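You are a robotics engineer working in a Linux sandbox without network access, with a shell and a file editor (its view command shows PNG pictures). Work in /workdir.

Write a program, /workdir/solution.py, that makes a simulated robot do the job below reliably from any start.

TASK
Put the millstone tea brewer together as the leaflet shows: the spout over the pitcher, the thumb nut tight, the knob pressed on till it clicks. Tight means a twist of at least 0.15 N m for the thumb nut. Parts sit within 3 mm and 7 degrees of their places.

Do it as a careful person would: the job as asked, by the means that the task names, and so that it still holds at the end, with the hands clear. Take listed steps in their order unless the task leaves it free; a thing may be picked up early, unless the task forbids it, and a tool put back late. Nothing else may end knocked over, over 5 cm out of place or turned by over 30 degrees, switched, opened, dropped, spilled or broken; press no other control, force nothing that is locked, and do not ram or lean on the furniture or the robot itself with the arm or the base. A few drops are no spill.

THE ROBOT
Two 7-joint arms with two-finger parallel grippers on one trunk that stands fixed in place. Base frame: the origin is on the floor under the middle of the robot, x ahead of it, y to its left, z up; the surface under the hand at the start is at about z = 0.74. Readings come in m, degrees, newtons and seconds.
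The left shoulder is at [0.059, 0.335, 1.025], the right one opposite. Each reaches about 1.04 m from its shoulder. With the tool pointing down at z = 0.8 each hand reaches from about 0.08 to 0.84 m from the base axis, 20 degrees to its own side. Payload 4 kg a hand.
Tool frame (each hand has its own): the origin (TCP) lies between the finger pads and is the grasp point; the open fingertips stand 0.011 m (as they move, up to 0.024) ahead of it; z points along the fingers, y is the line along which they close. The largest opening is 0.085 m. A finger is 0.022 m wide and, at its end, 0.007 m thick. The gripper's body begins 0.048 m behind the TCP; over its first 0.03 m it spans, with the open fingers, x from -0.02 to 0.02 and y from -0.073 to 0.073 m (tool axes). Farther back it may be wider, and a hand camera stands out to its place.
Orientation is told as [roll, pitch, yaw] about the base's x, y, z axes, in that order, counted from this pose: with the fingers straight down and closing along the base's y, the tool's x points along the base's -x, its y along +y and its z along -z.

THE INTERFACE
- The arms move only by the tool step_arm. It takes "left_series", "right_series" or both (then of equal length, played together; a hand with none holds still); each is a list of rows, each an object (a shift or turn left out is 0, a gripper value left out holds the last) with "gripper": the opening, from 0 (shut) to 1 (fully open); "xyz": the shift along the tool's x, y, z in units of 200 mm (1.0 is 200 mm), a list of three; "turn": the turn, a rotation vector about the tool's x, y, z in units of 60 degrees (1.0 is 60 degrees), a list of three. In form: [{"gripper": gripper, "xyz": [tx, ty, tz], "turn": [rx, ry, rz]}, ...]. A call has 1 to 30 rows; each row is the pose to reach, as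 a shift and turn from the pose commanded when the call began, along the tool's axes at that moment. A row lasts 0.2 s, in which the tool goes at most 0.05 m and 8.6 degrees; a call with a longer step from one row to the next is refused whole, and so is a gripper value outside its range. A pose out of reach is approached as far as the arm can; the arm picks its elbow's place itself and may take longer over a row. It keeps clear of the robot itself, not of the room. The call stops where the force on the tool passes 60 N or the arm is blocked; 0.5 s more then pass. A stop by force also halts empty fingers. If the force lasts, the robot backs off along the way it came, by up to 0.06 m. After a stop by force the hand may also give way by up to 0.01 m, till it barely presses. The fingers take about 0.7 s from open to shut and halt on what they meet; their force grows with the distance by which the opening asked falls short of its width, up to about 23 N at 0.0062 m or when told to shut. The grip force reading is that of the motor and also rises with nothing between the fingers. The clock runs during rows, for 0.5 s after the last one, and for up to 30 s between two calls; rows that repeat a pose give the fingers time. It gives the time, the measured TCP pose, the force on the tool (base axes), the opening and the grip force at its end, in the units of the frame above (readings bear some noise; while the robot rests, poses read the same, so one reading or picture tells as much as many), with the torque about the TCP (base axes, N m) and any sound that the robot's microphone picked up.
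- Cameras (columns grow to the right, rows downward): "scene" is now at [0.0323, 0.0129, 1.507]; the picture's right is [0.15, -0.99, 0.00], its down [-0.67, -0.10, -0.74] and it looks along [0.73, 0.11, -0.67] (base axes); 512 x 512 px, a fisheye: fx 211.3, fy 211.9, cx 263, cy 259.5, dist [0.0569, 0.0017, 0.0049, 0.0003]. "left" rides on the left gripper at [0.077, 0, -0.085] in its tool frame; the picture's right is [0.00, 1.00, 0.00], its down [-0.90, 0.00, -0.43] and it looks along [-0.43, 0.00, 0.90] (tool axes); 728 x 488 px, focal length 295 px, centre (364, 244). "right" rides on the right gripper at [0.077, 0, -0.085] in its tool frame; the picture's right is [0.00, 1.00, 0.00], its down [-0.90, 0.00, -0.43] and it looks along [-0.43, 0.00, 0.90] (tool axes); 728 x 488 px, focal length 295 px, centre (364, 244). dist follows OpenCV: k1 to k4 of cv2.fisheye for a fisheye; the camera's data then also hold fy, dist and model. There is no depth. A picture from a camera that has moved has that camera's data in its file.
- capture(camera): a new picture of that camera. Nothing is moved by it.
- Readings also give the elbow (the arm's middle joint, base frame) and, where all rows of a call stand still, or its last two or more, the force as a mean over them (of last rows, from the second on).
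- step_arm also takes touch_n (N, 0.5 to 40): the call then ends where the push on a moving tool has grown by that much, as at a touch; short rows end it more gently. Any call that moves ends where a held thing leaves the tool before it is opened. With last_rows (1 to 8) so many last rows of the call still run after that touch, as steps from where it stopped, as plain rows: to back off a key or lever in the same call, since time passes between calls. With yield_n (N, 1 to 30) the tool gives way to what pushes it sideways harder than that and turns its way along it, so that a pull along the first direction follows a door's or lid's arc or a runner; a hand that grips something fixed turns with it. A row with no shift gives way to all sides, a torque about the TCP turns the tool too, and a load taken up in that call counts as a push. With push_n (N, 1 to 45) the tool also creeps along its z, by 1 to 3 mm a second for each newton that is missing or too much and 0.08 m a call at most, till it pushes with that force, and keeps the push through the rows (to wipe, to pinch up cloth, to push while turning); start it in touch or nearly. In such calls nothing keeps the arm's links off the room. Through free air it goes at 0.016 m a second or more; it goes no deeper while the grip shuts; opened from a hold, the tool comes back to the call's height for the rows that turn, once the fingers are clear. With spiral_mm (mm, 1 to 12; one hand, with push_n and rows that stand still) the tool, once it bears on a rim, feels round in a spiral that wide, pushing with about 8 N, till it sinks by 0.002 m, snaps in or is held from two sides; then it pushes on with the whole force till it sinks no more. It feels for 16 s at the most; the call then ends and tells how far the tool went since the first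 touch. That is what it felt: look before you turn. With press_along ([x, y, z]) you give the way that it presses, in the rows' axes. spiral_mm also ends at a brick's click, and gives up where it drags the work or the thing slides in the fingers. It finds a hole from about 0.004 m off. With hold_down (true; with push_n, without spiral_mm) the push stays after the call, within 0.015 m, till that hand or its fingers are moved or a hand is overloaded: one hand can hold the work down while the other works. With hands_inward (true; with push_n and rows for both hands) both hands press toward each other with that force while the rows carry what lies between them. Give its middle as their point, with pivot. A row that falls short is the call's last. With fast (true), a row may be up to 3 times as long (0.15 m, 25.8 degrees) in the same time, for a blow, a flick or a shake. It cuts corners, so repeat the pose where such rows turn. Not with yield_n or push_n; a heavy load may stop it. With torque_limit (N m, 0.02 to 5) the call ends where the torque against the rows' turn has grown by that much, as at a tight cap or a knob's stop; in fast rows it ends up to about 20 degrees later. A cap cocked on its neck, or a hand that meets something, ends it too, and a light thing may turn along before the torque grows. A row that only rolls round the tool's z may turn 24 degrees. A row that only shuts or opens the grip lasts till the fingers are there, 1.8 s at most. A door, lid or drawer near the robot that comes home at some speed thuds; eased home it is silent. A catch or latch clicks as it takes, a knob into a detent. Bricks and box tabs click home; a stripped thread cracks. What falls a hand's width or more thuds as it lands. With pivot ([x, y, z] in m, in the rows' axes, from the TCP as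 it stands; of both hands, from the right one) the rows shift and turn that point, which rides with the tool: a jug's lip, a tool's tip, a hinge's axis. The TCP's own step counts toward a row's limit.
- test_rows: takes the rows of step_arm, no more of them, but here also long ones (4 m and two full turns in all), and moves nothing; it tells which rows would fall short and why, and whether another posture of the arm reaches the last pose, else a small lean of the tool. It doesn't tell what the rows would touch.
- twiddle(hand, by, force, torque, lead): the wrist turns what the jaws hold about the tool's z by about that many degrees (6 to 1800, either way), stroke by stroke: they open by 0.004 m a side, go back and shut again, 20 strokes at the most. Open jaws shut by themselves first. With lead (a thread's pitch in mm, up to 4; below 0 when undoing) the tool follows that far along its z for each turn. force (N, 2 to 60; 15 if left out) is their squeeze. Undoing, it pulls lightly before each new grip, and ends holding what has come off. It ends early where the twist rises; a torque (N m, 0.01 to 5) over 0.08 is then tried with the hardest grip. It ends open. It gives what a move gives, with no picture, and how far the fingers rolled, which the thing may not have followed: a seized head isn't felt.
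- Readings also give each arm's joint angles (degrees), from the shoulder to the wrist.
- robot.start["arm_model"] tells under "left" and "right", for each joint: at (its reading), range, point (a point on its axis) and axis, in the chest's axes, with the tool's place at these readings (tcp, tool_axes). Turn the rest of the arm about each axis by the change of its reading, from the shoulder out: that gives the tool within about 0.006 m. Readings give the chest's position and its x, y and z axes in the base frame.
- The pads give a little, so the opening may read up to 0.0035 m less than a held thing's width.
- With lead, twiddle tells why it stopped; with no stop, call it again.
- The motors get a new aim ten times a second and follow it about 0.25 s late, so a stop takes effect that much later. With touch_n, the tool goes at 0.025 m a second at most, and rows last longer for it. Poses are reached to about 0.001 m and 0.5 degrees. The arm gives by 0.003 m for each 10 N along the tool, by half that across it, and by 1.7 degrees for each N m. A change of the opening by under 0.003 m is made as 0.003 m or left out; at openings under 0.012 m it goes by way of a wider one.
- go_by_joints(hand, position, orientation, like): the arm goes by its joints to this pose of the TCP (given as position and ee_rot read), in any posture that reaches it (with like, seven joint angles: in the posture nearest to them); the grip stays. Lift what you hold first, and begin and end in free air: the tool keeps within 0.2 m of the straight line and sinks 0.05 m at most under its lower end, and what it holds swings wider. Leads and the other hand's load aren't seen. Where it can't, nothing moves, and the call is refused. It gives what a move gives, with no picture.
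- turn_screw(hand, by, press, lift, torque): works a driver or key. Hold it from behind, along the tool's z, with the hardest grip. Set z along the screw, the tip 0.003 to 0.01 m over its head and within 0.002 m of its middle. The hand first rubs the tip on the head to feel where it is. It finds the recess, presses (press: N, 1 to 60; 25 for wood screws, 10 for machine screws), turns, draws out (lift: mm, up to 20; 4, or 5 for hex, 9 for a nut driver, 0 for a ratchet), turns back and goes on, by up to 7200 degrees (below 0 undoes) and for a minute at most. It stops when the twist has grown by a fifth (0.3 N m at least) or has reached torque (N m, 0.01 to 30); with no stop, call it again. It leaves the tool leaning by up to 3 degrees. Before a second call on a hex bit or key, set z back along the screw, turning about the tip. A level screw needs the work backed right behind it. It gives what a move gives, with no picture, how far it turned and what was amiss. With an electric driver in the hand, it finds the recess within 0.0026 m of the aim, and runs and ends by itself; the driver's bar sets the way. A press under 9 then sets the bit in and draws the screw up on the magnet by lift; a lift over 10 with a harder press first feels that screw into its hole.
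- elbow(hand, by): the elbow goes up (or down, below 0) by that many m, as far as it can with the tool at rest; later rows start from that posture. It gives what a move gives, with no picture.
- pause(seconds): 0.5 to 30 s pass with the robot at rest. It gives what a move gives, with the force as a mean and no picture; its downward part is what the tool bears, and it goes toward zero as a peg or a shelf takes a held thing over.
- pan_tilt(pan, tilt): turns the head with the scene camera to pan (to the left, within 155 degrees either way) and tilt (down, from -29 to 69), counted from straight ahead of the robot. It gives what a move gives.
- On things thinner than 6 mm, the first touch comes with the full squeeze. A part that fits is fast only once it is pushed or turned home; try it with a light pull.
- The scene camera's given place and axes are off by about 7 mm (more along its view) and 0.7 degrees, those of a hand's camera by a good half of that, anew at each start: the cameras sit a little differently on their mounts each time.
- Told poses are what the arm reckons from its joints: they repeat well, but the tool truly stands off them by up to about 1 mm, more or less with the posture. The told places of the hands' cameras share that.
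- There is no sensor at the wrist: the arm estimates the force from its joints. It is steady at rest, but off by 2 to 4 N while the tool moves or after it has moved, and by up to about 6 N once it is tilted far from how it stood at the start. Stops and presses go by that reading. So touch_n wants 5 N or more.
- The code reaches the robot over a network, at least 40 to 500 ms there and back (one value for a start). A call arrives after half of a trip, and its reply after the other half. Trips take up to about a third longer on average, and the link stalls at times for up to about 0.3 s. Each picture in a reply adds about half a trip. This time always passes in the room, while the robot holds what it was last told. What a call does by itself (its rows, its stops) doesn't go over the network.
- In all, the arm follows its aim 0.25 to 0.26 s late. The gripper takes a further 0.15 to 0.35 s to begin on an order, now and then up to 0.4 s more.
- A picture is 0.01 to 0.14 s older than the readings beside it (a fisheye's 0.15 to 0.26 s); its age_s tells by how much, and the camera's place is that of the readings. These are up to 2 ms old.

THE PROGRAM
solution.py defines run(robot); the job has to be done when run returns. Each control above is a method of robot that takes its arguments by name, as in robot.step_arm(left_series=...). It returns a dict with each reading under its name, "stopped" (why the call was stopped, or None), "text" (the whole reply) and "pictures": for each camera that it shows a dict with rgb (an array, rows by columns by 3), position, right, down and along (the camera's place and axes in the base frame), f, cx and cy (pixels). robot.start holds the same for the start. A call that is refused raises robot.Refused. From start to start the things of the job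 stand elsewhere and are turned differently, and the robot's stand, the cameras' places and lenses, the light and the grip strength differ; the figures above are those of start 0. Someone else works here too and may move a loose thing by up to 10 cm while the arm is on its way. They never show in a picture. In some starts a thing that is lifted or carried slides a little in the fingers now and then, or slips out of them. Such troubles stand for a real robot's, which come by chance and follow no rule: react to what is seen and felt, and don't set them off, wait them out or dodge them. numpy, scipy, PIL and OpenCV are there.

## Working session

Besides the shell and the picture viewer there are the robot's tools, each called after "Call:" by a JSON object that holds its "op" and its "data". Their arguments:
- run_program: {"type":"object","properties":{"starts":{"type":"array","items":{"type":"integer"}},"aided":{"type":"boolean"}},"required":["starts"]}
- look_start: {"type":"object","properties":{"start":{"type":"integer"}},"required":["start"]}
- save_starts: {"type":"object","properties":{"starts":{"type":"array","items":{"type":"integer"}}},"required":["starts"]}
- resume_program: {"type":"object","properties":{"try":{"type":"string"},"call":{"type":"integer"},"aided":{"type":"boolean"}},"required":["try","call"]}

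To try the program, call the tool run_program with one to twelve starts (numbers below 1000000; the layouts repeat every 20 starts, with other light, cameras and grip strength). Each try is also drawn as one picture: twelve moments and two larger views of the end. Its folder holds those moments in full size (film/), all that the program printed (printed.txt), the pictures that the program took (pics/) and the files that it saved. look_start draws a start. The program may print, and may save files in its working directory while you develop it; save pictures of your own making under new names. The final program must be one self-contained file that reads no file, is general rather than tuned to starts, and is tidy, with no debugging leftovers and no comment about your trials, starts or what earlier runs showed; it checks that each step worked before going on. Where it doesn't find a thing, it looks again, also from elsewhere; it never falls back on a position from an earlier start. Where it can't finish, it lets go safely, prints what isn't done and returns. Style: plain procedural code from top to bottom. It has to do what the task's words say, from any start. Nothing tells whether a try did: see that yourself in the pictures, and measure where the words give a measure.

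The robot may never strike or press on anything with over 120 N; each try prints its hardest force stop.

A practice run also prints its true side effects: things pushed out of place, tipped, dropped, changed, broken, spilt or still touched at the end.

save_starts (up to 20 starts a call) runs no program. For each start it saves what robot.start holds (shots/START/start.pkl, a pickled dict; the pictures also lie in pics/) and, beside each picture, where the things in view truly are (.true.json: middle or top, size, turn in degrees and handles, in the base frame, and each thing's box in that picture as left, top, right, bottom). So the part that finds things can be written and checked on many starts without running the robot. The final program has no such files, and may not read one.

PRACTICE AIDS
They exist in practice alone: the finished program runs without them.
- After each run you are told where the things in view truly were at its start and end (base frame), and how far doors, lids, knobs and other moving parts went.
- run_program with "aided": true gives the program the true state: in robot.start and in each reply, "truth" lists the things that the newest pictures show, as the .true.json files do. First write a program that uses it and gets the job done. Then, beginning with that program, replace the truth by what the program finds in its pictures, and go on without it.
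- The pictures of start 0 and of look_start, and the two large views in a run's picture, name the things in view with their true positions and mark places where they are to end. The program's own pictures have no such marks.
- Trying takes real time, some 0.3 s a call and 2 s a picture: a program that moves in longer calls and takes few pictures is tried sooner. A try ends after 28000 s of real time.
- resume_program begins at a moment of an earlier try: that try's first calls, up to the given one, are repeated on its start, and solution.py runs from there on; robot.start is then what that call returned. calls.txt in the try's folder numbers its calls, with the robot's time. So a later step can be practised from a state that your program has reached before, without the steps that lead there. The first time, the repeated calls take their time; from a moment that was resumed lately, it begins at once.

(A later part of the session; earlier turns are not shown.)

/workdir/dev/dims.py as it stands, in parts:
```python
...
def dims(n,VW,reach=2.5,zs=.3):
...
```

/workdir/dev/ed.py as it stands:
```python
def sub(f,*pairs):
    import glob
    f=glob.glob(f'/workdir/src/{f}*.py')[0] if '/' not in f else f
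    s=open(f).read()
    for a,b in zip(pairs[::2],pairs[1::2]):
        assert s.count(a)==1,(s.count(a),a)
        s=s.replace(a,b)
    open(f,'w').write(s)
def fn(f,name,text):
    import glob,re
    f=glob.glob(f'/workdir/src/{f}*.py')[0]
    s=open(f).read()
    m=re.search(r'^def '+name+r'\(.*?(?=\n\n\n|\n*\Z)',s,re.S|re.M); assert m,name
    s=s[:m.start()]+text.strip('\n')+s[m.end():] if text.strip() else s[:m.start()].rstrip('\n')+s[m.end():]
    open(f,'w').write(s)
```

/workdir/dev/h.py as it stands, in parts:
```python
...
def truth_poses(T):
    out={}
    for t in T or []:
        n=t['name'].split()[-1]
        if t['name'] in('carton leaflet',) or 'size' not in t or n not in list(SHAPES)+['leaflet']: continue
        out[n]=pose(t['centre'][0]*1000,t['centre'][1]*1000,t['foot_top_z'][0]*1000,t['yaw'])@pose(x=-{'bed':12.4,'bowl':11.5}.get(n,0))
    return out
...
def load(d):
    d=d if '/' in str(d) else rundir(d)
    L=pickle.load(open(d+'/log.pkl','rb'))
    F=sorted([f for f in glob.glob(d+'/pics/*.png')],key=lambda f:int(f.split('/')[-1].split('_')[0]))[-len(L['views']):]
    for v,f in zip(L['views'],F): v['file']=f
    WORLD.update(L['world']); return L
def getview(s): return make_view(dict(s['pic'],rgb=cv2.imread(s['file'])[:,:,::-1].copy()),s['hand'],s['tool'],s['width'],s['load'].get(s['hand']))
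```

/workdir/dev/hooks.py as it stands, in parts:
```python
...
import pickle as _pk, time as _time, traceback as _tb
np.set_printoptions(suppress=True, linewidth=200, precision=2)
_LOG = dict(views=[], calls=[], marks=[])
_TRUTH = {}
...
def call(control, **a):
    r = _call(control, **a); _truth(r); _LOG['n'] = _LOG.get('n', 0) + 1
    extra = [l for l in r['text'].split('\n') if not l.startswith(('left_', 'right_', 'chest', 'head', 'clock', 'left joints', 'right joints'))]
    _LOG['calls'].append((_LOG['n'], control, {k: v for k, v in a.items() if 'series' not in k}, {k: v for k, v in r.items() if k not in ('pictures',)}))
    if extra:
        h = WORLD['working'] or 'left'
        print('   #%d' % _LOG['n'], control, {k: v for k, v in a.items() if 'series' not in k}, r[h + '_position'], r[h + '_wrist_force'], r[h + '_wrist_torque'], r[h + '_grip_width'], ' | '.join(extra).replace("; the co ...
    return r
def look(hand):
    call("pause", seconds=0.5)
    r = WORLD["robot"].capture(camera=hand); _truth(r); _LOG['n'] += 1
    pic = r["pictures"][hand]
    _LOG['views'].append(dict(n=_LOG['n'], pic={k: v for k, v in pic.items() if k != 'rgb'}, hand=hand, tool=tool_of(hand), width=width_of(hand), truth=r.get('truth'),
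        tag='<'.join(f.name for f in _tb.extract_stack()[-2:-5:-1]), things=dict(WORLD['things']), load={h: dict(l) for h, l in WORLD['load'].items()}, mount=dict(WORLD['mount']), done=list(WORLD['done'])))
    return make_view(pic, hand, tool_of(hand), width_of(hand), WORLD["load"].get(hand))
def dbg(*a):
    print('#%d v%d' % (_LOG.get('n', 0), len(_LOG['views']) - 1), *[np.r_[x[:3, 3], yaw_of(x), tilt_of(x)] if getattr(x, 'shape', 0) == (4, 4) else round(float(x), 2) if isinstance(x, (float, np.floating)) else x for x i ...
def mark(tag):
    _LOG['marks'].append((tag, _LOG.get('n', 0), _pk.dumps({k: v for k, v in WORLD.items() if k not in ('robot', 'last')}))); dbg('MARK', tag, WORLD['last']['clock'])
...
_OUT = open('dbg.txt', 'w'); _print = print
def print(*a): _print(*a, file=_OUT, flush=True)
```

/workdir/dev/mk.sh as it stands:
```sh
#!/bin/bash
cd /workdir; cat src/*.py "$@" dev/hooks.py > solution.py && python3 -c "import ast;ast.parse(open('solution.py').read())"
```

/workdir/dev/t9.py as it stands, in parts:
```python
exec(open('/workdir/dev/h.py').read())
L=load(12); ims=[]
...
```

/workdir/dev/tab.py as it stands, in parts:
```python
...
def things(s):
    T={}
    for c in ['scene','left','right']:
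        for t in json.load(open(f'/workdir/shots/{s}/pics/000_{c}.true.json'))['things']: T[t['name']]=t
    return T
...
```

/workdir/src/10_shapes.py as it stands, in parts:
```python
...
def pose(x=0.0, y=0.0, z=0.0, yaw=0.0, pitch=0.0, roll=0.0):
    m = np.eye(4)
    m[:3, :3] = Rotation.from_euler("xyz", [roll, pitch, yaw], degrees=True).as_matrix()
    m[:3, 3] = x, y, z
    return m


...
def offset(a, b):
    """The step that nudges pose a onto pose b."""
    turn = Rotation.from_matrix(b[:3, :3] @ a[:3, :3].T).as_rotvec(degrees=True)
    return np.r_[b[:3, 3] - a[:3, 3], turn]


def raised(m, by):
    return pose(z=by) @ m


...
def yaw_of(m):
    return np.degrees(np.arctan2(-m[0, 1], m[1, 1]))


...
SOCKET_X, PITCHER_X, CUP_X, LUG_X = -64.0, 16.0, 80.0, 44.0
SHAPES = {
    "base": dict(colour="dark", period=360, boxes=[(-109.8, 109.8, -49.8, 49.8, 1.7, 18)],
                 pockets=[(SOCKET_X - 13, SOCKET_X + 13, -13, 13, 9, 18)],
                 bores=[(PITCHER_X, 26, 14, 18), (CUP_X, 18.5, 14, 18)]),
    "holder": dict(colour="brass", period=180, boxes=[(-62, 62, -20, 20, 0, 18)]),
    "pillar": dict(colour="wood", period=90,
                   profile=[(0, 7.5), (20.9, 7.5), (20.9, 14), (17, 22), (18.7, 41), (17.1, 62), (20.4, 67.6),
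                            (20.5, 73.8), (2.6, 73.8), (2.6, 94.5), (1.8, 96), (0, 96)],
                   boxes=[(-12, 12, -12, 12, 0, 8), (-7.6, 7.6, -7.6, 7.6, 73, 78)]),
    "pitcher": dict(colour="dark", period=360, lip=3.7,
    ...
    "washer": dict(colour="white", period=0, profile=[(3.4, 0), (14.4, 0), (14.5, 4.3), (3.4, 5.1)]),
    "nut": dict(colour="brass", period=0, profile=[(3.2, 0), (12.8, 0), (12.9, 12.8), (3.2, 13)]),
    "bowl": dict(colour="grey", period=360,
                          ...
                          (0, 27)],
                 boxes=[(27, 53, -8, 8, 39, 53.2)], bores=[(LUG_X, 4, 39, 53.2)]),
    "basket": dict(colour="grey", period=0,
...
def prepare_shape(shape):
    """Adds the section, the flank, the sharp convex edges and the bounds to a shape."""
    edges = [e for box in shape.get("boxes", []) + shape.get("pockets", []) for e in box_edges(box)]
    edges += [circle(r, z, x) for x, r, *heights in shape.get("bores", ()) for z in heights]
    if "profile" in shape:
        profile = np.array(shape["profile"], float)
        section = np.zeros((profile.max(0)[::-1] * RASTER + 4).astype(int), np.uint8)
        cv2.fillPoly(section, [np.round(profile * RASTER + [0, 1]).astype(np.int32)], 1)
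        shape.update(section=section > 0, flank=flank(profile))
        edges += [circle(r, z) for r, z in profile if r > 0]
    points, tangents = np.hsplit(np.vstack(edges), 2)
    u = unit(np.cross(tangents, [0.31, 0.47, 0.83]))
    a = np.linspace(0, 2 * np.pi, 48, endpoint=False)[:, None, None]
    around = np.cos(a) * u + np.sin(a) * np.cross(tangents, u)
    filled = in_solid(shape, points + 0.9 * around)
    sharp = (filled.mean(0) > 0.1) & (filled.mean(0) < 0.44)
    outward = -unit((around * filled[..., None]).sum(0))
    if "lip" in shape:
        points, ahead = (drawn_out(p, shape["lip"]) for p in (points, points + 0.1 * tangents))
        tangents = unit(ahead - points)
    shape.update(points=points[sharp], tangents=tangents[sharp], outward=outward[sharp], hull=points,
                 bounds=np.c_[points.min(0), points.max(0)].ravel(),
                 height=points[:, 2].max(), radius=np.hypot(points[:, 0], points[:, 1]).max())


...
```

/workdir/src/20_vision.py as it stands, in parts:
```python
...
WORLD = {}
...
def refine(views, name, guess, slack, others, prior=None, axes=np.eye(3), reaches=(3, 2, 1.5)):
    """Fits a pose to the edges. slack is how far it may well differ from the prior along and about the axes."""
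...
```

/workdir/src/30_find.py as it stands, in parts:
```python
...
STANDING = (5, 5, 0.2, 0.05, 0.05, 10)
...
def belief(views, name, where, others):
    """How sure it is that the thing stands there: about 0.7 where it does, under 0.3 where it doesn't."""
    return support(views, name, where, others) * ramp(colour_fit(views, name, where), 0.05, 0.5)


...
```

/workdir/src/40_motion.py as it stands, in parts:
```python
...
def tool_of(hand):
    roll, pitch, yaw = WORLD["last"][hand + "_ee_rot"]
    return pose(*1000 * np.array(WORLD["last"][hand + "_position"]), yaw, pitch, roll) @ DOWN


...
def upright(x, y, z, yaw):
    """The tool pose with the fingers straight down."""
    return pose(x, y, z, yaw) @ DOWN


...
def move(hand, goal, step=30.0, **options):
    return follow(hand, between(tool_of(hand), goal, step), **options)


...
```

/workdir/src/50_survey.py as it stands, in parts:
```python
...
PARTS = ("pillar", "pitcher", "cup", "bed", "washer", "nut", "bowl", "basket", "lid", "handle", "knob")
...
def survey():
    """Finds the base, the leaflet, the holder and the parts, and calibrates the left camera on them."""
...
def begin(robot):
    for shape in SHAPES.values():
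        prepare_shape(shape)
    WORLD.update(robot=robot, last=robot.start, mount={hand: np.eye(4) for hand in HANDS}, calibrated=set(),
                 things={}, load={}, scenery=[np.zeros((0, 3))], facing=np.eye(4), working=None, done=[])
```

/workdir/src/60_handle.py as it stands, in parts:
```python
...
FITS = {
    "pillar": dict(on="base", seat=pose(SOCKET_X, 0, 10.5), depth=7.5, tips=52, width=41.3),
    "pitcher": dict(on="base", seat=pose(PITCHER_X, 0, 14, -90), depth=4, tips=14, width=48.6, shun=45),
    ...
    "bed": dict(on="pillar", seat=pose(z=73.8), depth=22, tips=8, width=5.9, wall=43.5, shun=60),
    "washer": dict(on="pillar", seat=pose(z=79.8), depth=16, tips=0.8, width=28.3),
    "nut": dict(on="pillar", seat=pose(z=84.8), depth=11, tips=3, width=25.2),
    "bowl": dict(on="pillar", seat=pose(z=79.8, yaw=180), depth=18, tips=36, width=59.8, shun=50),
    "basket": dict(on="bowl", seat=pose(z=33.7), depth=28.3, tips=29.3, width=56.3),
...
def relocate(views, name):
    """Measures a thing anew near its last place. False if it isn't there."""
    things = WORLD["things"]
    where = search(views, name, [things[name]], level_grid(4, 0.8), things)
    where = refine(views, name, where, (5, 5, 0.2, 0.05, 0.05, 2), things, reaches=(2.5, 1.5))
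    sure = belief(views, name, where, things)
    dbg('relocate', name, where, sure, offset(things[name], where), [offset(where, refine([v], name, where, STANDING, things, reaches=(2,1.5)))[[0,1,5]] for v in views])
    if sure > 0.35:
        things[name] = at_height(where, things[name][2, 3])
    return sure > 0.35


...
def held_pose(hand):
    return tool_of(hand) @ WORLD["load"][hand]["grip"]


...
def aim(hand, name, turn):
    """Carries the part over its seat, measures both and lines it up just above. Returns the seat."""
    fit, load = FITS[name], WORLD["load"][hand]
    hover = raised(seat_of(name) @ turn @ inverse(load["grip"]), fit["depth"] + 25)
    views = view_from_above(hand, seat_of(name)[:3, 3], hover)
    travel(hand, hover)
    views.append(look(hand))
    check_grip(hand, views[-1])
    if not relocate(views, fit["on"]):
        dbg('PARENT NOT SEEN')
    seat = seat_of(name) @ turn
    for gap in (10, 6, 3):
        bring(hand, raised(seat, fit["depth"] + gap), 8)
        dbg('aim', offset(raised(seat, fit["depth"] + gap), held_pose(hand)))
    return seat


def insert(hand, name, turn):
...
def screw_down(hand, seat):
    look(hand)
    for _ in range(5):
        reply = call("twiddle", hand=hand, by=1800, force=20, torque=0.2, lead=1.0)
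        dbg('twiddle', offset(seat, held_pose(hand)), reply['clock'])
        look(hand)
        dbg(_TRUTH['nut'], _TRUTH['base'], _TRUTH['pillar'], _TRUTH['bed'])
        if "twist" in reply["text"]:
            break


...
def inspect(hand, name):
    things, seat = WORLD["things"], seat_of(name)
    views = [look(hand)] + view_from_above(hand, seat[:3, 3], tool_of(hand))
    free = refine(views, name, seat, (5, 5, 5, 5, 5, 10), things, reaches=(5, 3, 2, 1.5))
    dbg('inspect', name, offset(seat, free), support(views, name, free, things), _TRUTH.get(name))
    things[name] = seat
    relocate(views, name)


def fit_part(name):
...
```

View /workdir/pics/z.png

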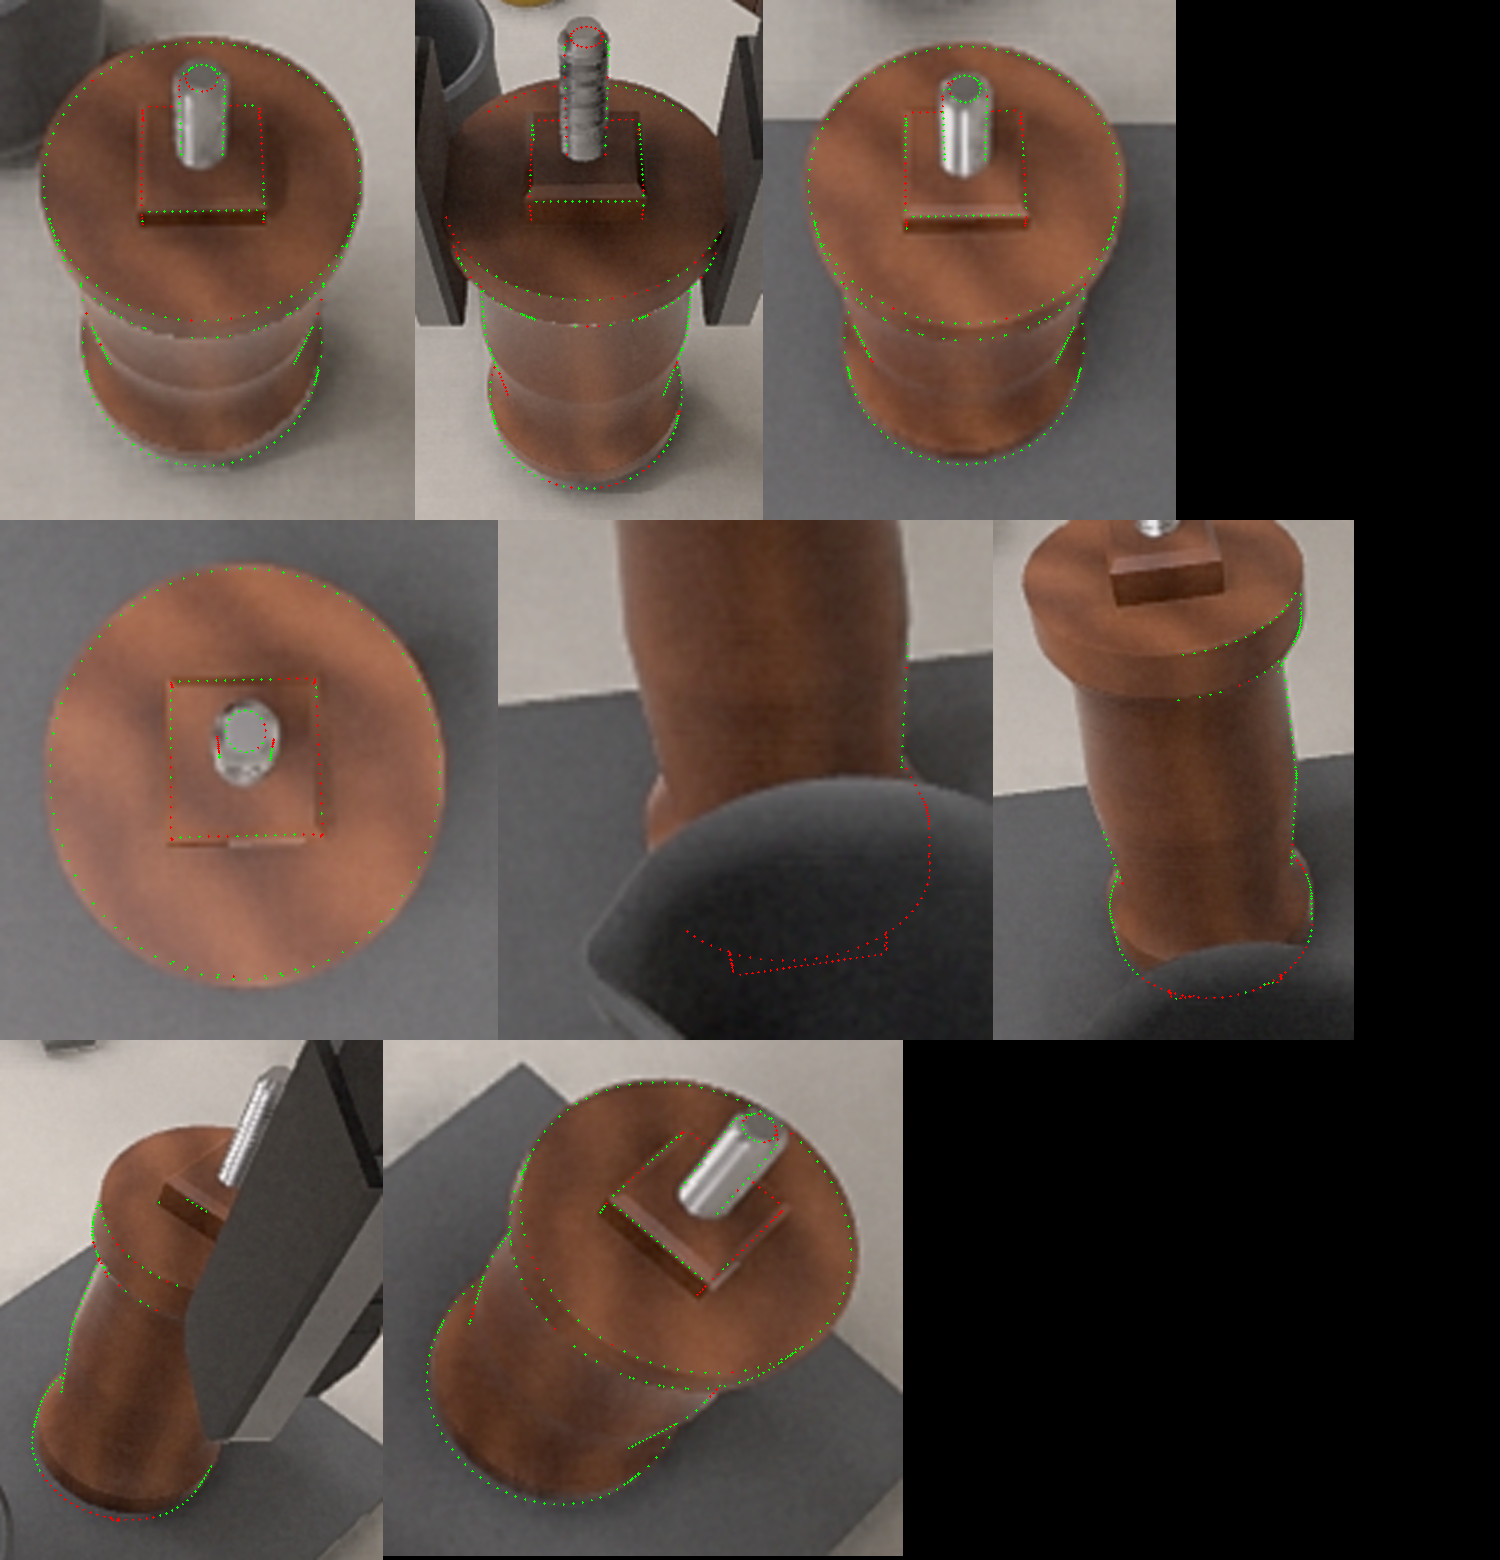

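```bash
cd /workdir && cat > /tmp/e.py <<'E'
import sys; sys.path.insert(0,'/workdir/dev')
from ed import *
sub('10','''    "pillar": dict(colour="wood", period=90,
                   profile=[(0, 7.5), (20.9, 7.5), (20.9, 14), (17, 22), (18.7, 41), (17.1, 62), (20.4, 67.6),
                            (20.5, 73.8), (2.6, 73.8), (2.6, 94.5), (1.8, 96), (0, 96)],
                   boxes=[(-12, 12, -12, 12, 0, 8), (-7.6, 7.6, -7.6, 7.6, 73, 78)]),''','''    "pillar": dict(colour="wood", period=90, creases=True,
                   profile=[(0, 10), (21, 10), (21, 15), (17, 22), (18.7, 41), (17.1, 62), (21, 68),
                            (21, 74), (2.9, 74), (2.9, 94.8), (1.9, 96), (0, 96)],
                   boxes=[(-12, 12, -12, 12, 0, 11), (-8, 8, -8, 8, 74, 78.5)]),''',
'(filled.mean(0) < 0.44)','((filled.mean(0) < 0.44) | shape.get("creases", False) & (abs(filled.mean(0) - 0.75) < 0.08))')
E
python3 /tmp/e.py; cat > dev/t10.py <<'E'
import sys; sys.path.insert(0,'/workdir/dev')
from dims import *
L=load(sys.argv[1]); S=L['views']
for n in sys.argv[2:] or PARTS:
    for tag in ('pick','inspect'):
        ks=[k for k,s in enumerate(S) if tag in s['tag'] and len(s['done'])==PARTS.index(n)]
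        T={}
        for s in S[:ks[-1]+1]: T.update(truth_poses(s['truth']))
        T.pop('leaflet',0)
        V=[getview(S[k]) for k in ks]
        w=refine(V,n,T[n],[5,5,.01,.01,.01,10 if SHAPES[n]['period'] else .01],T); print(tag[:4],offset(T[n],w)[[0,1,5]],end=' ')
        dims(n,[(v,w,T) for v in V],zs=.2)
E
python3 dev/t10.py 12
```

```text
pick [ 0.82 -0.32 -0.64] pillar c(21,10):-0.1,-0.3[0.9] c(21,68):+0.0,+0.2[0.8] c(21,74):+0.0,-0.0[0.9] c(2.9,94.8):+0.1,-0.1[0.4] c(1.9,96):+0.1,+0.2[0.4] o(0,0):+0.1[0.2] s(0,16):+0.0[0.8] s(0,40):+0.2[0.9] s(0,64):-0.1[0.7] s(0,88):+0.1[0.9] x(8,74):+0.2[0.5] x(8,78.5):+0.0[0.5] y(8,74):-0.3,-0.6[0.5] y(8,78.5):+0.1,-0.1[0.6]
insp [-0.22 -0.1   0.18] pillar c(21,10):-0.1[0.9] c(21,68):+0.2,+0.9[0.8] c(21,74):+0.1,-0.4[0.9] c(2.9,94.8):+0.1,+0.1[0.5] c(1.9,96):+0.1,+0.3[0.6] o(0,0):+0.2[0.1] x(8,74):+0.1[0.3] x(8,78.5):-0.0[0.3] y(8,74):+0.2,+0.3[0.7] y(8,78.5):+0.0,-0.4[0.5]
pick [-0.01 -0.97  2.47] pitcher c(24,2):+0.3[0.5] c(24.7,48):+0.3,+0.1[0.7] c(22,48):-0.2,-0.2[0.7] o(0,0):-0.1[0.8] s(0,8):+0.2[0.7]
insp [ 0.97 -0.16 -0.32] pitcher c(24,2):+0.4[0.8] c(24.7,48):+0.2,-0.6[0.5] c(22,48):-0.1,-0.2[0.8] o(0,0):-0.1[0.6]
pick [-0.01  0.06  0.  ] cup c(24,26.3):-0.0,-0.0[0.9] c(20.5,27):+0.1,-0.5[0.8] c(22.8,28):+0.3,-0.3[0.8] s(0,8):+0.2[0.9] s(0,16):+0.2[0.8] s(0,24):-0.0[0.8]
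insp [-0.02 -0.43 -0.  ] cup c(24,26.3):+0.1,-0.1[1.0] c(20.5,27):+0.2,-0.5[0.9] c(22.8,28):+0.3,-0.1[0.8] s(0,16):+0.1[0.9]
pick [ 0.85  0.8  -0.86] bed c(44.5,0.6):-0.5[0.8] c(41.9,19.6):-0.0,+0.1[0.9] c(45.4,20):+0.0,-0.0[0.6] s(0,0):-0.2[0.6] s(0,8):-0.1[0.6] s(0,16):-0.0[0.7] x(8.3,0):-0.0,+0.7[0.5] x(69.8,5):-0.1,+0.8[0.5] x(8.3,6):+0.0,+0.7[0.7] y(9,0):+0.6[0.5] y(8.3,0):+0.9[0.6] y(8.3,6):-0.1,+0.5[0.7] y(9,12.5):-0.1,-0.4[0.6]
insp [ 0.4  -0.93  0.53] bed c(44.5,0.6):+0.5[1.0] c(41.9,19.6):+0.1,-0.5[0.9] c(45.4,20):+0.3,-0.4[0.8] s(0,0):+0.3[0.9] s(0,8):+0.2[0.9] s(0,16):+0.1[0.9] x(8.3,6):-0.0,-0.1[0.9] y(9,0):-0.5[0.9] y(8.3,6):-0.1,+0.6[0.8] y(9,12.5):-0.0[0.7]
pick [ 0.45 -0.35 -0.  ] washer c(3.4,0):+0.1,-0.0[0.4] c(14.4,0):+0.0,-0.1[0.9] c(14.5,4.3):-0.0,-0.1[0.9] c(3.4,5.1):-0.0,+0.2[1.0]
insp [ 0.77 -0.92 -0.  ] washer c(14.4,0):+0.0[0.8] c(14.5,4.3):-0.0[1.0]
pick [ 0.81  0.18 -0.  ] nut c(12.8,0):+0.1,+1.1[0.9] c(12.9,12.8):+0.0,+0.1[0.8] c(3.2,13):+0.0,+0.3[1.0]
insp [ 0.07 -0.28  0.  ] nut c(12.8,0):+0.2[0.9] c(12.9,12.8):+0.1[0.9] c(3.2,13):+0.0[1.0]
pick [-0.22 -0.01 -0.4 ] bowl bore-x,z(44,53.2):+0.0,+0.7[0.9] c(30,0.4):-0.0[0.5] c(24,60.3):+0.3,+0.3[0.8] c(29.8,61.6):+0.1,-0.2[0.7] c(25.3,62):+0.1,-0.2[0.8] o(0,0):-0.4[0.9] s(0,56):+0.2[0.8] x(53,53.2):-0.3,+1.0[0.9] y(8,39):-0.1[1.0] y(8,53.2):-0.0,+0.6[0.9]
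insp [ 0.28 -0.5   0.43] bowl bore-x,z(44,53.2):+0.0,+0.5[0.8] c(30,0.4):+0.1[0.7] c(24,60.3):+0.2,+0.7[0.8] c(29.8,61.6):+0.3,-0.8[0.8] c(25.3,62):-0.0,-0.1[0.8] o(0,0):-0.4[0.9] x(53,53.2):+0.1[0.9] y(8,39):-0.0[0.9] y(8,53.2):+0.0,+0.0[0.8]
pick [ 0.96  0.44 -0.  ] basket c(23,-0):-0.1[0.4] c(28.3,28.3):+0.0,+0.2[0.7] c(21,37):+0.1,+0.2[0.7] c(28.1,37.1):-0.1,-0.0[0.8] s(0,32):-0.0[0.6]
insp [-0.26 -0.47 -0.  ] basket c(28.3,28.3):+0.1[0.8] c(21,37):+0.0,+0.0[0.9] c(28.1,37.1):-0.0,+0.0[0.9]
pick [ 0.37 -0.33  0.  ] lid c(29,7.5):+0.0,+0.4[0.7] c(29,15.2):+0.0,-0.2[0.8] c(2.9,24):-0.2,-0.0[0.4] s(0,16):+0.0[0.5]
insp [ 0.6  -0.54 -0.  ] lid c(29,7.5):+0.2[0.5] c(29,15.2):-0.0,+0.3[0.9] c(2.9,24):-0.0,-0.2[0.6]
pick [ 0.5  -0.53 -0.  ] handle c(6.7,13.7):-0.0,-0.2[0.8] c(7,50):-0.0,-0.0[0.7] c(4.2,53.3):-0.1,+0.0[0.6]
insp [-0.24 -0.98 -0.  ] handle c(7,50):-0.0,+0.1[0.9] c(4.2,53.3):-0.1[0.6]
pick [-0.75 -0.63  0.  ] knob c(7.7,0):-0.1,-0.4[0.6] c(9.9,16):+0.0,-0.2[0.8] c(6.9,20):+0.1,+0.1[0.6] s(0,8):-0.1[0.4]
insp [-0.1  -0.52 -0.  ] knob c(9.9,16):+0.0,+0.3[0.9] c(6.9,20):+0.1,+0.8[0.7]
```

```bash
cd /workdir && cat > /tmp/e.py <<'E'
import sys; sys.path.insert(0,'/workdir/dev')
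from ed import *
sub('10','[(3.2, 0), (12.8, 0), (12.9, 12.8), (3.2, 13)]','[(3.2, 0.8), (12.9, 0.8), (12.9, 12.9), (3.2, 13.2)]',
 '39, 53.2)], bores=[(LUG_X, 4, 39, 53.2)]','39, 53.7)], bores=[(LUG_X, 3.8, 39, 53.7)]','-13, 13, 9, 18)','-13, 13, 8, 18)')
sub('60','pose(SOCKET_X, 0, 10.5), depth=7.5, tips=52, width=41.3','pose(SOCKET_X, 0, 8), depth=10, tips=52, width=41.0','z=73.8','z=74','pose(z=79.8), d','pose(z=80), d','z=84.8','z=85',
 'on="pillar", seat=pose(z=79.8, yaw=180)','on="washer", seat=pose(yaw=180)','z=33.7','z=34','z=29.5','z=30','0, 39.5','0, 40','z=16.3','z=16',
 '(5, 5, 0.2, 0.05, 0.05, 2)','(5, 5, 0.2, 0.05, 0.05, 2 if SHAPES[name]["period"] else 0.01)',
 '    sure = belief(views, name, where, things)\n','    sure = (support if name in WORLD["done"] else belief)(views, name, where, things)\n',
 "        dbg('aim', offset(raised(seat, fit[\"depth\"] + gap), held_pose(hand)))\n","",
 ", [offset(where, refine([v], name, where, STANDING, things, reaches=(2,1.5)))[[0,1,5]] for v in views]","", "offset(things[name], where))","offset(things[name], where)[[0,1,5]])",
 "_TRUTH.get(name))","tr(name))",
 "dbg(_TRUTH['nut'], _TRUTH['base'], _TRUTH['pillar'], _TRUTH['bed'])","dbg(tr('nut','base','pillar','bed'))")
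sub('/workdir/dev/hooks.py','def mark(tag):','''def tr(*names):
    return ' '.join('T:%s %s y%.0f t%.0f' % (n, np.round(1000*np.r_[t['centre'][:2], t['foot_top_z'][0]]).astype(int), t['yaw'], t['tilt']) for n in names for t in [_TRUTH.get(n)] if t)
def mark(tag):''','def print(*a): _print(*a, file=_OUT, flush=True)','''import re as _re
def print(*a): _print(_re.sub(' +', ' ', ' '.join(map(str, a))).replace('[ ', '['), file=_OUT, flush=True)''','precision=2','precision=1')
E
python3 /tmp/e.py; cat > /tmp/main.py <<'E'

def press_on(hand, seat):
    for f in (10,15,20,25,30,35):
        r=call("step_arm", **{hand + "_series": [{}] * 5}, push_n=f)
        dbg('press', offset(seat, held_pose(hand)), r.get('sound'))
    look(hand); dbg(tr('knob','lid'))
    move(hand, raised(tool_of(hand), 8), 2); look(hand); dbg(tr('knob','lid'))
    move(hand, raised(tool_of(hand), -9), 2, touch_n=6)
def screw_down(hand, seat):
    for _ in range(6):
        reply = call("twiddle", hand=hand, by=900, force=20, torque=0.2, lead=1.0)
        dbg('twiddle', offset(seat, held_pose(hand)), reply['clock'])
        t=tool_of(hand); move(hand, upright(*seat[:2,3], t[2,3], yaw_of(t)))
        if "twist" in reply["text"]: break
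    look(hand); dbg(tr('nut','base','pillar','bed')); mark('tight')
    for tq in (0.2,0.3,0.45,0.7,1.2):
        reply = call("twiddle", hand=hand, by=120, force=20, torque=tq, lead=1.0)
        look(hand); dbg(tr('nut','base','pillar','bed'),reply['clock'])
def run(robot):
    begin(robot); survey()
    for name in ('knob','pillar','bed','washer','nut'):
        mark(name); fit_part(name)
E
dev/mk.sh /tmp/main.py
```

```text
(no output)
```

Call:
{"op": "run_program", "data": {"starts": [2,4,7,8], "aided": true}}

```text
start 2: the program ran to its end; ended at 571 s after 233 calls; force stops 0; side effects: none; picture: runs/013_start2/film.png
truly, at the start (base frame, m): brewer base middle [0.508, 0.213, 0.749], turned -86.0 degrees; brewer pillar middle [0.606, 0.28, 0.788], turned -15.0 degrees; brewer pitcher middle [0.59, 0.404, 0.764], turned -26.0 degrees; brewer cup middle [0.608, 0.111, 0.754], turned 89.0 degrees; spouted mill bed middle [0.354, 0.39, 0.75], turned -83.0 degrees; nylon washer middle [0.397, 0.27, 0.768], turned 88.0 degrees; millstone bowl middle [0.567, -0.021, 0.771], turned 111.0 degrees; crank handle middle [0.415, 0.036, 0.766], turned -85.0 degrees; infuser basket middle [0.354, 0.104, 0.758], turned 105.0 degrees; millstone lid middle [0.37, -0.029, 0.752], turned 133.0 degrees; thumb nut middle [0.343, 0.209, 0.746], turned 146.0 degrees; lid knob middle [0.478, 0.403, 0.75], turned -117.0 degrees; boxed caddy middle [0.585, -0.22, 0.76], turned -86.0 degrees; oolong packet middle [0.485, -0.22, 0.757], turned -86.0 degrees; parts holder middle [0.395, 0.228, 0.757], turned -92.0 degrees; brewer leaflet middle [0.722, 0.205, 0.886], turned -90.0 degrees
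truly, at the end (base frame, m): brewer base middle [0.499, 0.213, 0.749], turned -96.0 degrees; brewer pillar middle [0.506, 0.277, 0.796], turned -8.0 degrees; brewer pitcher middle [0.59, 0.404, 0.764], turned -26.0 degrees; brewer cup middle [0.608, 0.111, 0.754], turned 89.0 degrees; spouted mill bed middle [0.504, 0.265, 0.832], turned -96.0 degrees; nylon washer middle [0.506, 0.276, 0.83], turned 60.0 degrees; millstone bowl middle [0.567, -0.021, 0.771], turned 111.0 degrees; crank handle middle [0.415, 0.036, 0.766], turned -85.0 degrees; infuser basket middle [0.354, 0.104, 0.758], turned 105.0 degrees; millstone lid middle [0.371, -0.029, 0.752], turned 134.0 degrees; thumb nut middle [0.506, 0.277, 0.839], turned 79.0 degrees; brewer leaflet middle [0.722, 0.205, 0.886], turned -90.0 degrees; parts holder middle [0.395, 0.228, 0.757], turned -92.0 degrees; shipping carton back bottom flap middle [0.401, -0.565, 0.751], turned to 0.0 degrees (shut 90.0, open 0.0); shipping carton front bottom flap middle [0.401, -0.425, 0.742], turned to 0.0 degrees (shut 90.0, open 0.0); shipping carton left bottom flap middle [0.405, -0.395, 0.748], turned to 0.0 degrees (shut 90.0, open 0.0)
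truly, parts that move: shipping carton back bottom flap turns from 90 (shut) to 0 (open) degrees: 0 at the start, 0 to 0 on the way, 0 at the end; shipping carton front bottom flap turns from 90 (shut) to 0 (open) degrees: 0 at the start, 0 to 0 on the way, 0 at the end; shipping carton left bottom flap turns from 90 (shut) to 0 (open) degrees: 0 at the start, 0 to 0 on the way, 0 at the end; shipping carton back wall turns from 90 (shut) to 0 (open) degrees: 178 at the start, 178 to 178 on the way, 178 at the end
real 682 cpu 28 done 5

start 4: the program ran to its end; ended at 407 s after 242 calls; force stops 0; side effects: none; picture: runs/013_start4/film.png
truly, at the start (base frame, m): brewer base middle [0.515, 0.205, 0.749], turned -90.0 degrees; brewer pillar middle [0.519, 0.366, 0.788], turned 160.0 degrees; brewer pitcher middle [0.598, 0.396, 0.764], turned 71.0 degrees; brewer cup middle [0.539, 0.037, 0.754], turned 16.0 degrees; spouted mill bed middle [0.403, 0.393, 0.75], turned 86.0 degrees; nylon washer middle [0.391, 0.273, 0.768], turned 86.0 degrees; millstone bowl middle [0.573, -0.057, 0.771], turned -106.0 degrees; crank handle middle [0.54, 0.433, 0.766], turned 135.0 degrees; infuser basket middle [0.403, 0.075, 0.758], turned 75.0 degrees; millstone lid middle [0.372, -0.038, 0.752], turned -137.0 degrees; thumb nut middle [0.322, 0.13, 0.746], turned 111.0 degrees; lid knob middle [0.607, 0.248, 0.75], turned 68.0 degrees; oolong packet middle [0.485, -0.22, 0.757], turned -86.0 degrees; boxed cup pair middle [0.385, -0.22, 0.759], turned -90.0 degrees; parts holder middle [0.388, 0.231, 0.757], turned -94.0 degrees; boxed caddy middle [0.585, -0.22, 0.76], turned -86.0 degrees
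truly, at the end (base frame, m): brewer base middle [0.515, 0.205, 0.749], turned -90.0 degrees; brewer pillar middle [0.515, 0.269, 0.796], turned -178.0 degrees; brewer pitcher middle [0.598, 0.396, 0.764], turned 71.0 degrees; brewer cup middle [0.539, 0.037, 0.754], turned 16.0 degrees; spouted mill bed middle [0.516, 0.257, 0.832], turned -86.0 degrees; nylon washer middle [0.516, 0.269, 0.83], turned 86.0 degrees; millstone bowl middle [0.573, -0.057, 0.771], turned -106.0 degrees; crank handle middle [0.54, 0.433, 0.766], turned 135.0 degrees; infuser basket middle [0.403, 0.075, 0.758], turned 75.0 degrees; millstone lid middle [0.372, -0.038, 0.752], turned -137.0 degrees; thumb nut middle [0.49, 0.282, 0.834], turned 170.0 degrees; parts holder middle [0.388, 0.231, 0.757], turned -94.0 degrees; brewer leaflet middle [0.722, 0.169, 0.886], turned -88.0 degrees; shipping carton back bottom flap middle [0.401, -0.565, 0.751], turned to 0.0 degrees (shut 90.0, open 0.0); shipping carton front bottom flap middle [0.401, -0.425, 0.742], turned to 0.0 degrees (shut 90.0, open 0.0); shipping carton left bottom flap middle [0.405, -0.395, 0.748], turned to 0.0 degrees (shut 90.0, open 0.0)
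truly, parts that move: shipping carton back bottom flap turns from 90 (shut) to 0 (open) degrees: 0 at the start, 0 to 0 on the way, 0 at the end; shipping carton front bottom flap turns from 90 (shut) to 0 (open) degrees: 0 at the start, 0 to 0 on the way, 0 at the end; shipping carton left bottom flap turns from 90 (shut) to 0 (open) degrees: 0 at the start, 0 to 0 on the way, 0 at the end; shipping carton back wall turns from 90 (shut) to 0 (open) degrees: 178 at the start, 178 to 178 on the way, 178 at the end
real 446 cpu 23 done 5

start 7: the program crashed; ended at 202 s after 145 calls; force stops 0; side effects: none; picture: runs/013_start7/film.png
truly, at the start (base frame, m): brewer base middle [0.405, 0.217, 0.749], turned -88.0 degrees; brewer pillar middle [0.503, 0.25, 0.788], turned 43.0 degrees; brewer pitcher middle [0.426, 0.401, 0.764], turned -149.0 degrees; brewer cup middle [0.466, 0.048, 0.754], turned 101.0 degrees; spouted mill bed middle [0.291, 0.409, 0.75], turned 90.0 degrees; nylon washer middle [0.299, 0.308, 0.768], turned 93.0 degrees; millstone bowl middle [0.477, -0.05, 0.771], turned 74.0 degrees; crank handle middle [0.296, 0.173, 0.766], turned 86.0 degrees; infuser basket middle [0.288, 0.111, 0.758], turned -27.0 degrees; millstone lid middle [0.389, 0.021, 0.752], turned 0.0 degrees; thumb nut middle [0.279, 0.026, 0.746], turned 48.0 degrees; lid knob middle [0.331, -0.009, 0.75], turned 0.0 degrees; boxed caddy middle [0.485, -0.22, 0.76], turned -86.0 degrees; oolong packet middle [0.385, -0.22, 0.757], turned -86.0 degrees; brewer leaflet middle [0.626, 0.17, 0.886], turned -91.0 degrees; parts holder middle [0.301, 0.266, 0.757], turned -87.0 degrees
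truly, at the end (base frame, m): brewer base middle [0.405, 0.217, 0.749], turned -88.0 degrees; brewer pillar middle [0.403, 0.281, 0.796], turned 92.0 degrees; brewer pitcher middle [0.426, 0.401, 0.764], turned -149.0 degrees; brewer cup middle [0.466, 0.048, 0.754], turned 101.0 degrees; spouted mill bed middle [0.404, 0.269, 0.832], turned -88.0 degrees; nylon washer middle [0.299, 0.308, 0.768], turned 93.0 degrees; millstone bowl middle [0.477, -0.05, 0.771], turned 74.0 degrees; crank handle middle [0.296, 0.173, 0.766], turned 86.0 degrees; infuser basket middle [0.288, 0.111, 0.758], turned -27.0 degrees; millstone lid middle [0.389, 0.021, 0.752], turned -1.0 degrees; thumb nut middle [0.279, 0.026, 0.746], turned 48.0 degrees; parts holder middle [0.301, 0.266, 0.757], turned -87.0 degrees; brewer leaflet middle [0.626, 0.17, 0.886], turned -91.0 degrees; shipping carton back bottom flap middle [0.301, -0.565, 0.751], turned to 0.0 degrees (shut 90.0, open 0.0); shipping carton back wall middle [0.385, -0.565, 0.751], turned to 178.0 degrees (shut 90.0, open 0.0); shipping carton front bottom flap middle [0.301, -0.425, 0.742], turned to 0.0 degrees (shut 90.0, open 0.0)
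truly, parts that move: shipping carton back bottom flap turns from 90 (shut) to 0 (open) degrees: 0 at the start, 0 to 0 on the way, 0 at the end; shipping carton back wall turns from 90 (shut) to 0 (open) degrees: 178 at the start, 178 to 178 on the way, 178 at the end; shipping carton front bottom flap turns from 90 (shut) to 0 (open) degrees: 0 at the start, 0 to 0 on the way, 0 at the end; shipping carton left bottom flap turns from 90 (shut) to 0 (open) degrees: 0 at the start, 0 to 0 on the way, 0 at the end
real 257 cpu 20 done 3
Traceback (most recent call last):
  File "solution.py", line 1217, in run
    try: _run(robot)
         ~~~~^^^^^^^
  File "solution.py", line 1180, in run
    mark(name); fit_part(name)
                ~~~~~~~~^^^^^^
  File "solution.py", line 1139, in fit_part
    hand, grasp, turn = plan(name, seat_of(name))
                        ~~~~^^^^^^^^^^^^^^^^^^^^^
  File "solution.py", line 983, in plan
    raise Trouble(f"no hand can take the {name} from where it is")
<run_path>.Trouble: no hand can take the washer from where it is

start 8: the program ran to its end; ended at 586 s after 255 calls; force stops 0; side effects: none; picture: runs/013_start8/film.png
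truly, at the start (base frame, m): brewer base middle [0.387, 0.134, 0.749], turned -94.0 degrees; brewer pillar middle [0.397, 0.335, 0.788], turned -93.0 degrees; brewer pitcher middle [0.504, 0.326, 0.764], turned -98.0 degrees; brewer cup middle [0.492, 0.005, 0.754], turned 167.0 degrees; spouted mill bed middle [0.28, 0.354, 0.75], turned 86.0 degrees; nylon washer middle [0.286, 0.248, 0.768], turned 64.0 degrees; millstone bowl middle [0.529, -0.115, 0.771], turned -20.0 degrees; crank handle middle [0.477, 0.19, 0.766], turned -137.0 degrees; infuser basket middle [0.275, 0.057, 0.758], turned 72.0 degrees; millstone lid middle [0.415, -0.129, 0.752], turned -154.0 degrees; thumb nut middle [0.271, -0.043, 0.746], turned 149.0 degrees; lid knob middle [0.496, 0.264, 0.75], turned -20.0 degrees; brewer leaflet middle [0.625, 0.155, 0.886], turned -90.0 degrees; boxed caddy middle [0.485, -0.27, 0.76], turned -86.0 degrees; oolong packet middle [0.385, -0.27, 0.757], turned -86.0 degrees; boxed cup pair middle [0.285, -0.27, 0.759], turned -90.0 degrees
truly, at the end (base frame, m): brewer base middle [0.387, 0.134, 0.749], turned -94.0 degrees; brewer pillar middle [0.391, 0.198, 0.796], turned -96.0 degrees; brewer pitcher middle [0.504, 0.326, 0.764], turned -98.0 degrees; spouted mill bed middle [0.39, 0.186, 0.832], turned -94.0 degrees; nylon washer middle [0.391, 0.198, 0.83], turned 52.0 degrees; crank handle middle [0.477, 0.19, 0.766], turned -137.0 degrees; infuser basket middle [0.275, 0.057, 0.758], turned 72.0 degrees; millstone lid middle [0.415, -0.129, 0.752], turned -154.0 degrees; thumb nut middle [0.391, 0.198, 0.839], turned 124.0 degrees; parts holder middle [0.268, 0.21, 0.757], turned -116.0 degrees; brewer leaflet middle [0.625, 0.155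, 0.886], turned -90.0 degrees
truly, parts that move: shipping carton left bottom flap turns from 90 (shut) to 0 (open) degrees: 0 at the start, 0 to 0 on the way, 0 at the end; shipping carton front bottom flap turns from 90 (shut) to 0 (open) degrees: 0 at the start, 0 to 0 on the way, 0 at the end; shipping carton back bottom flap turns from 90 (shut) to 0 (open) degrees: 0 at the start, 0 to 0 on the way, 0 at the end; shipping carton left wall turns from 90 (shut) to 0 (open) degrees: 2 at the start, 2 to 2 on the way, 2 at the end
real 670 cpu 22 done 5
```

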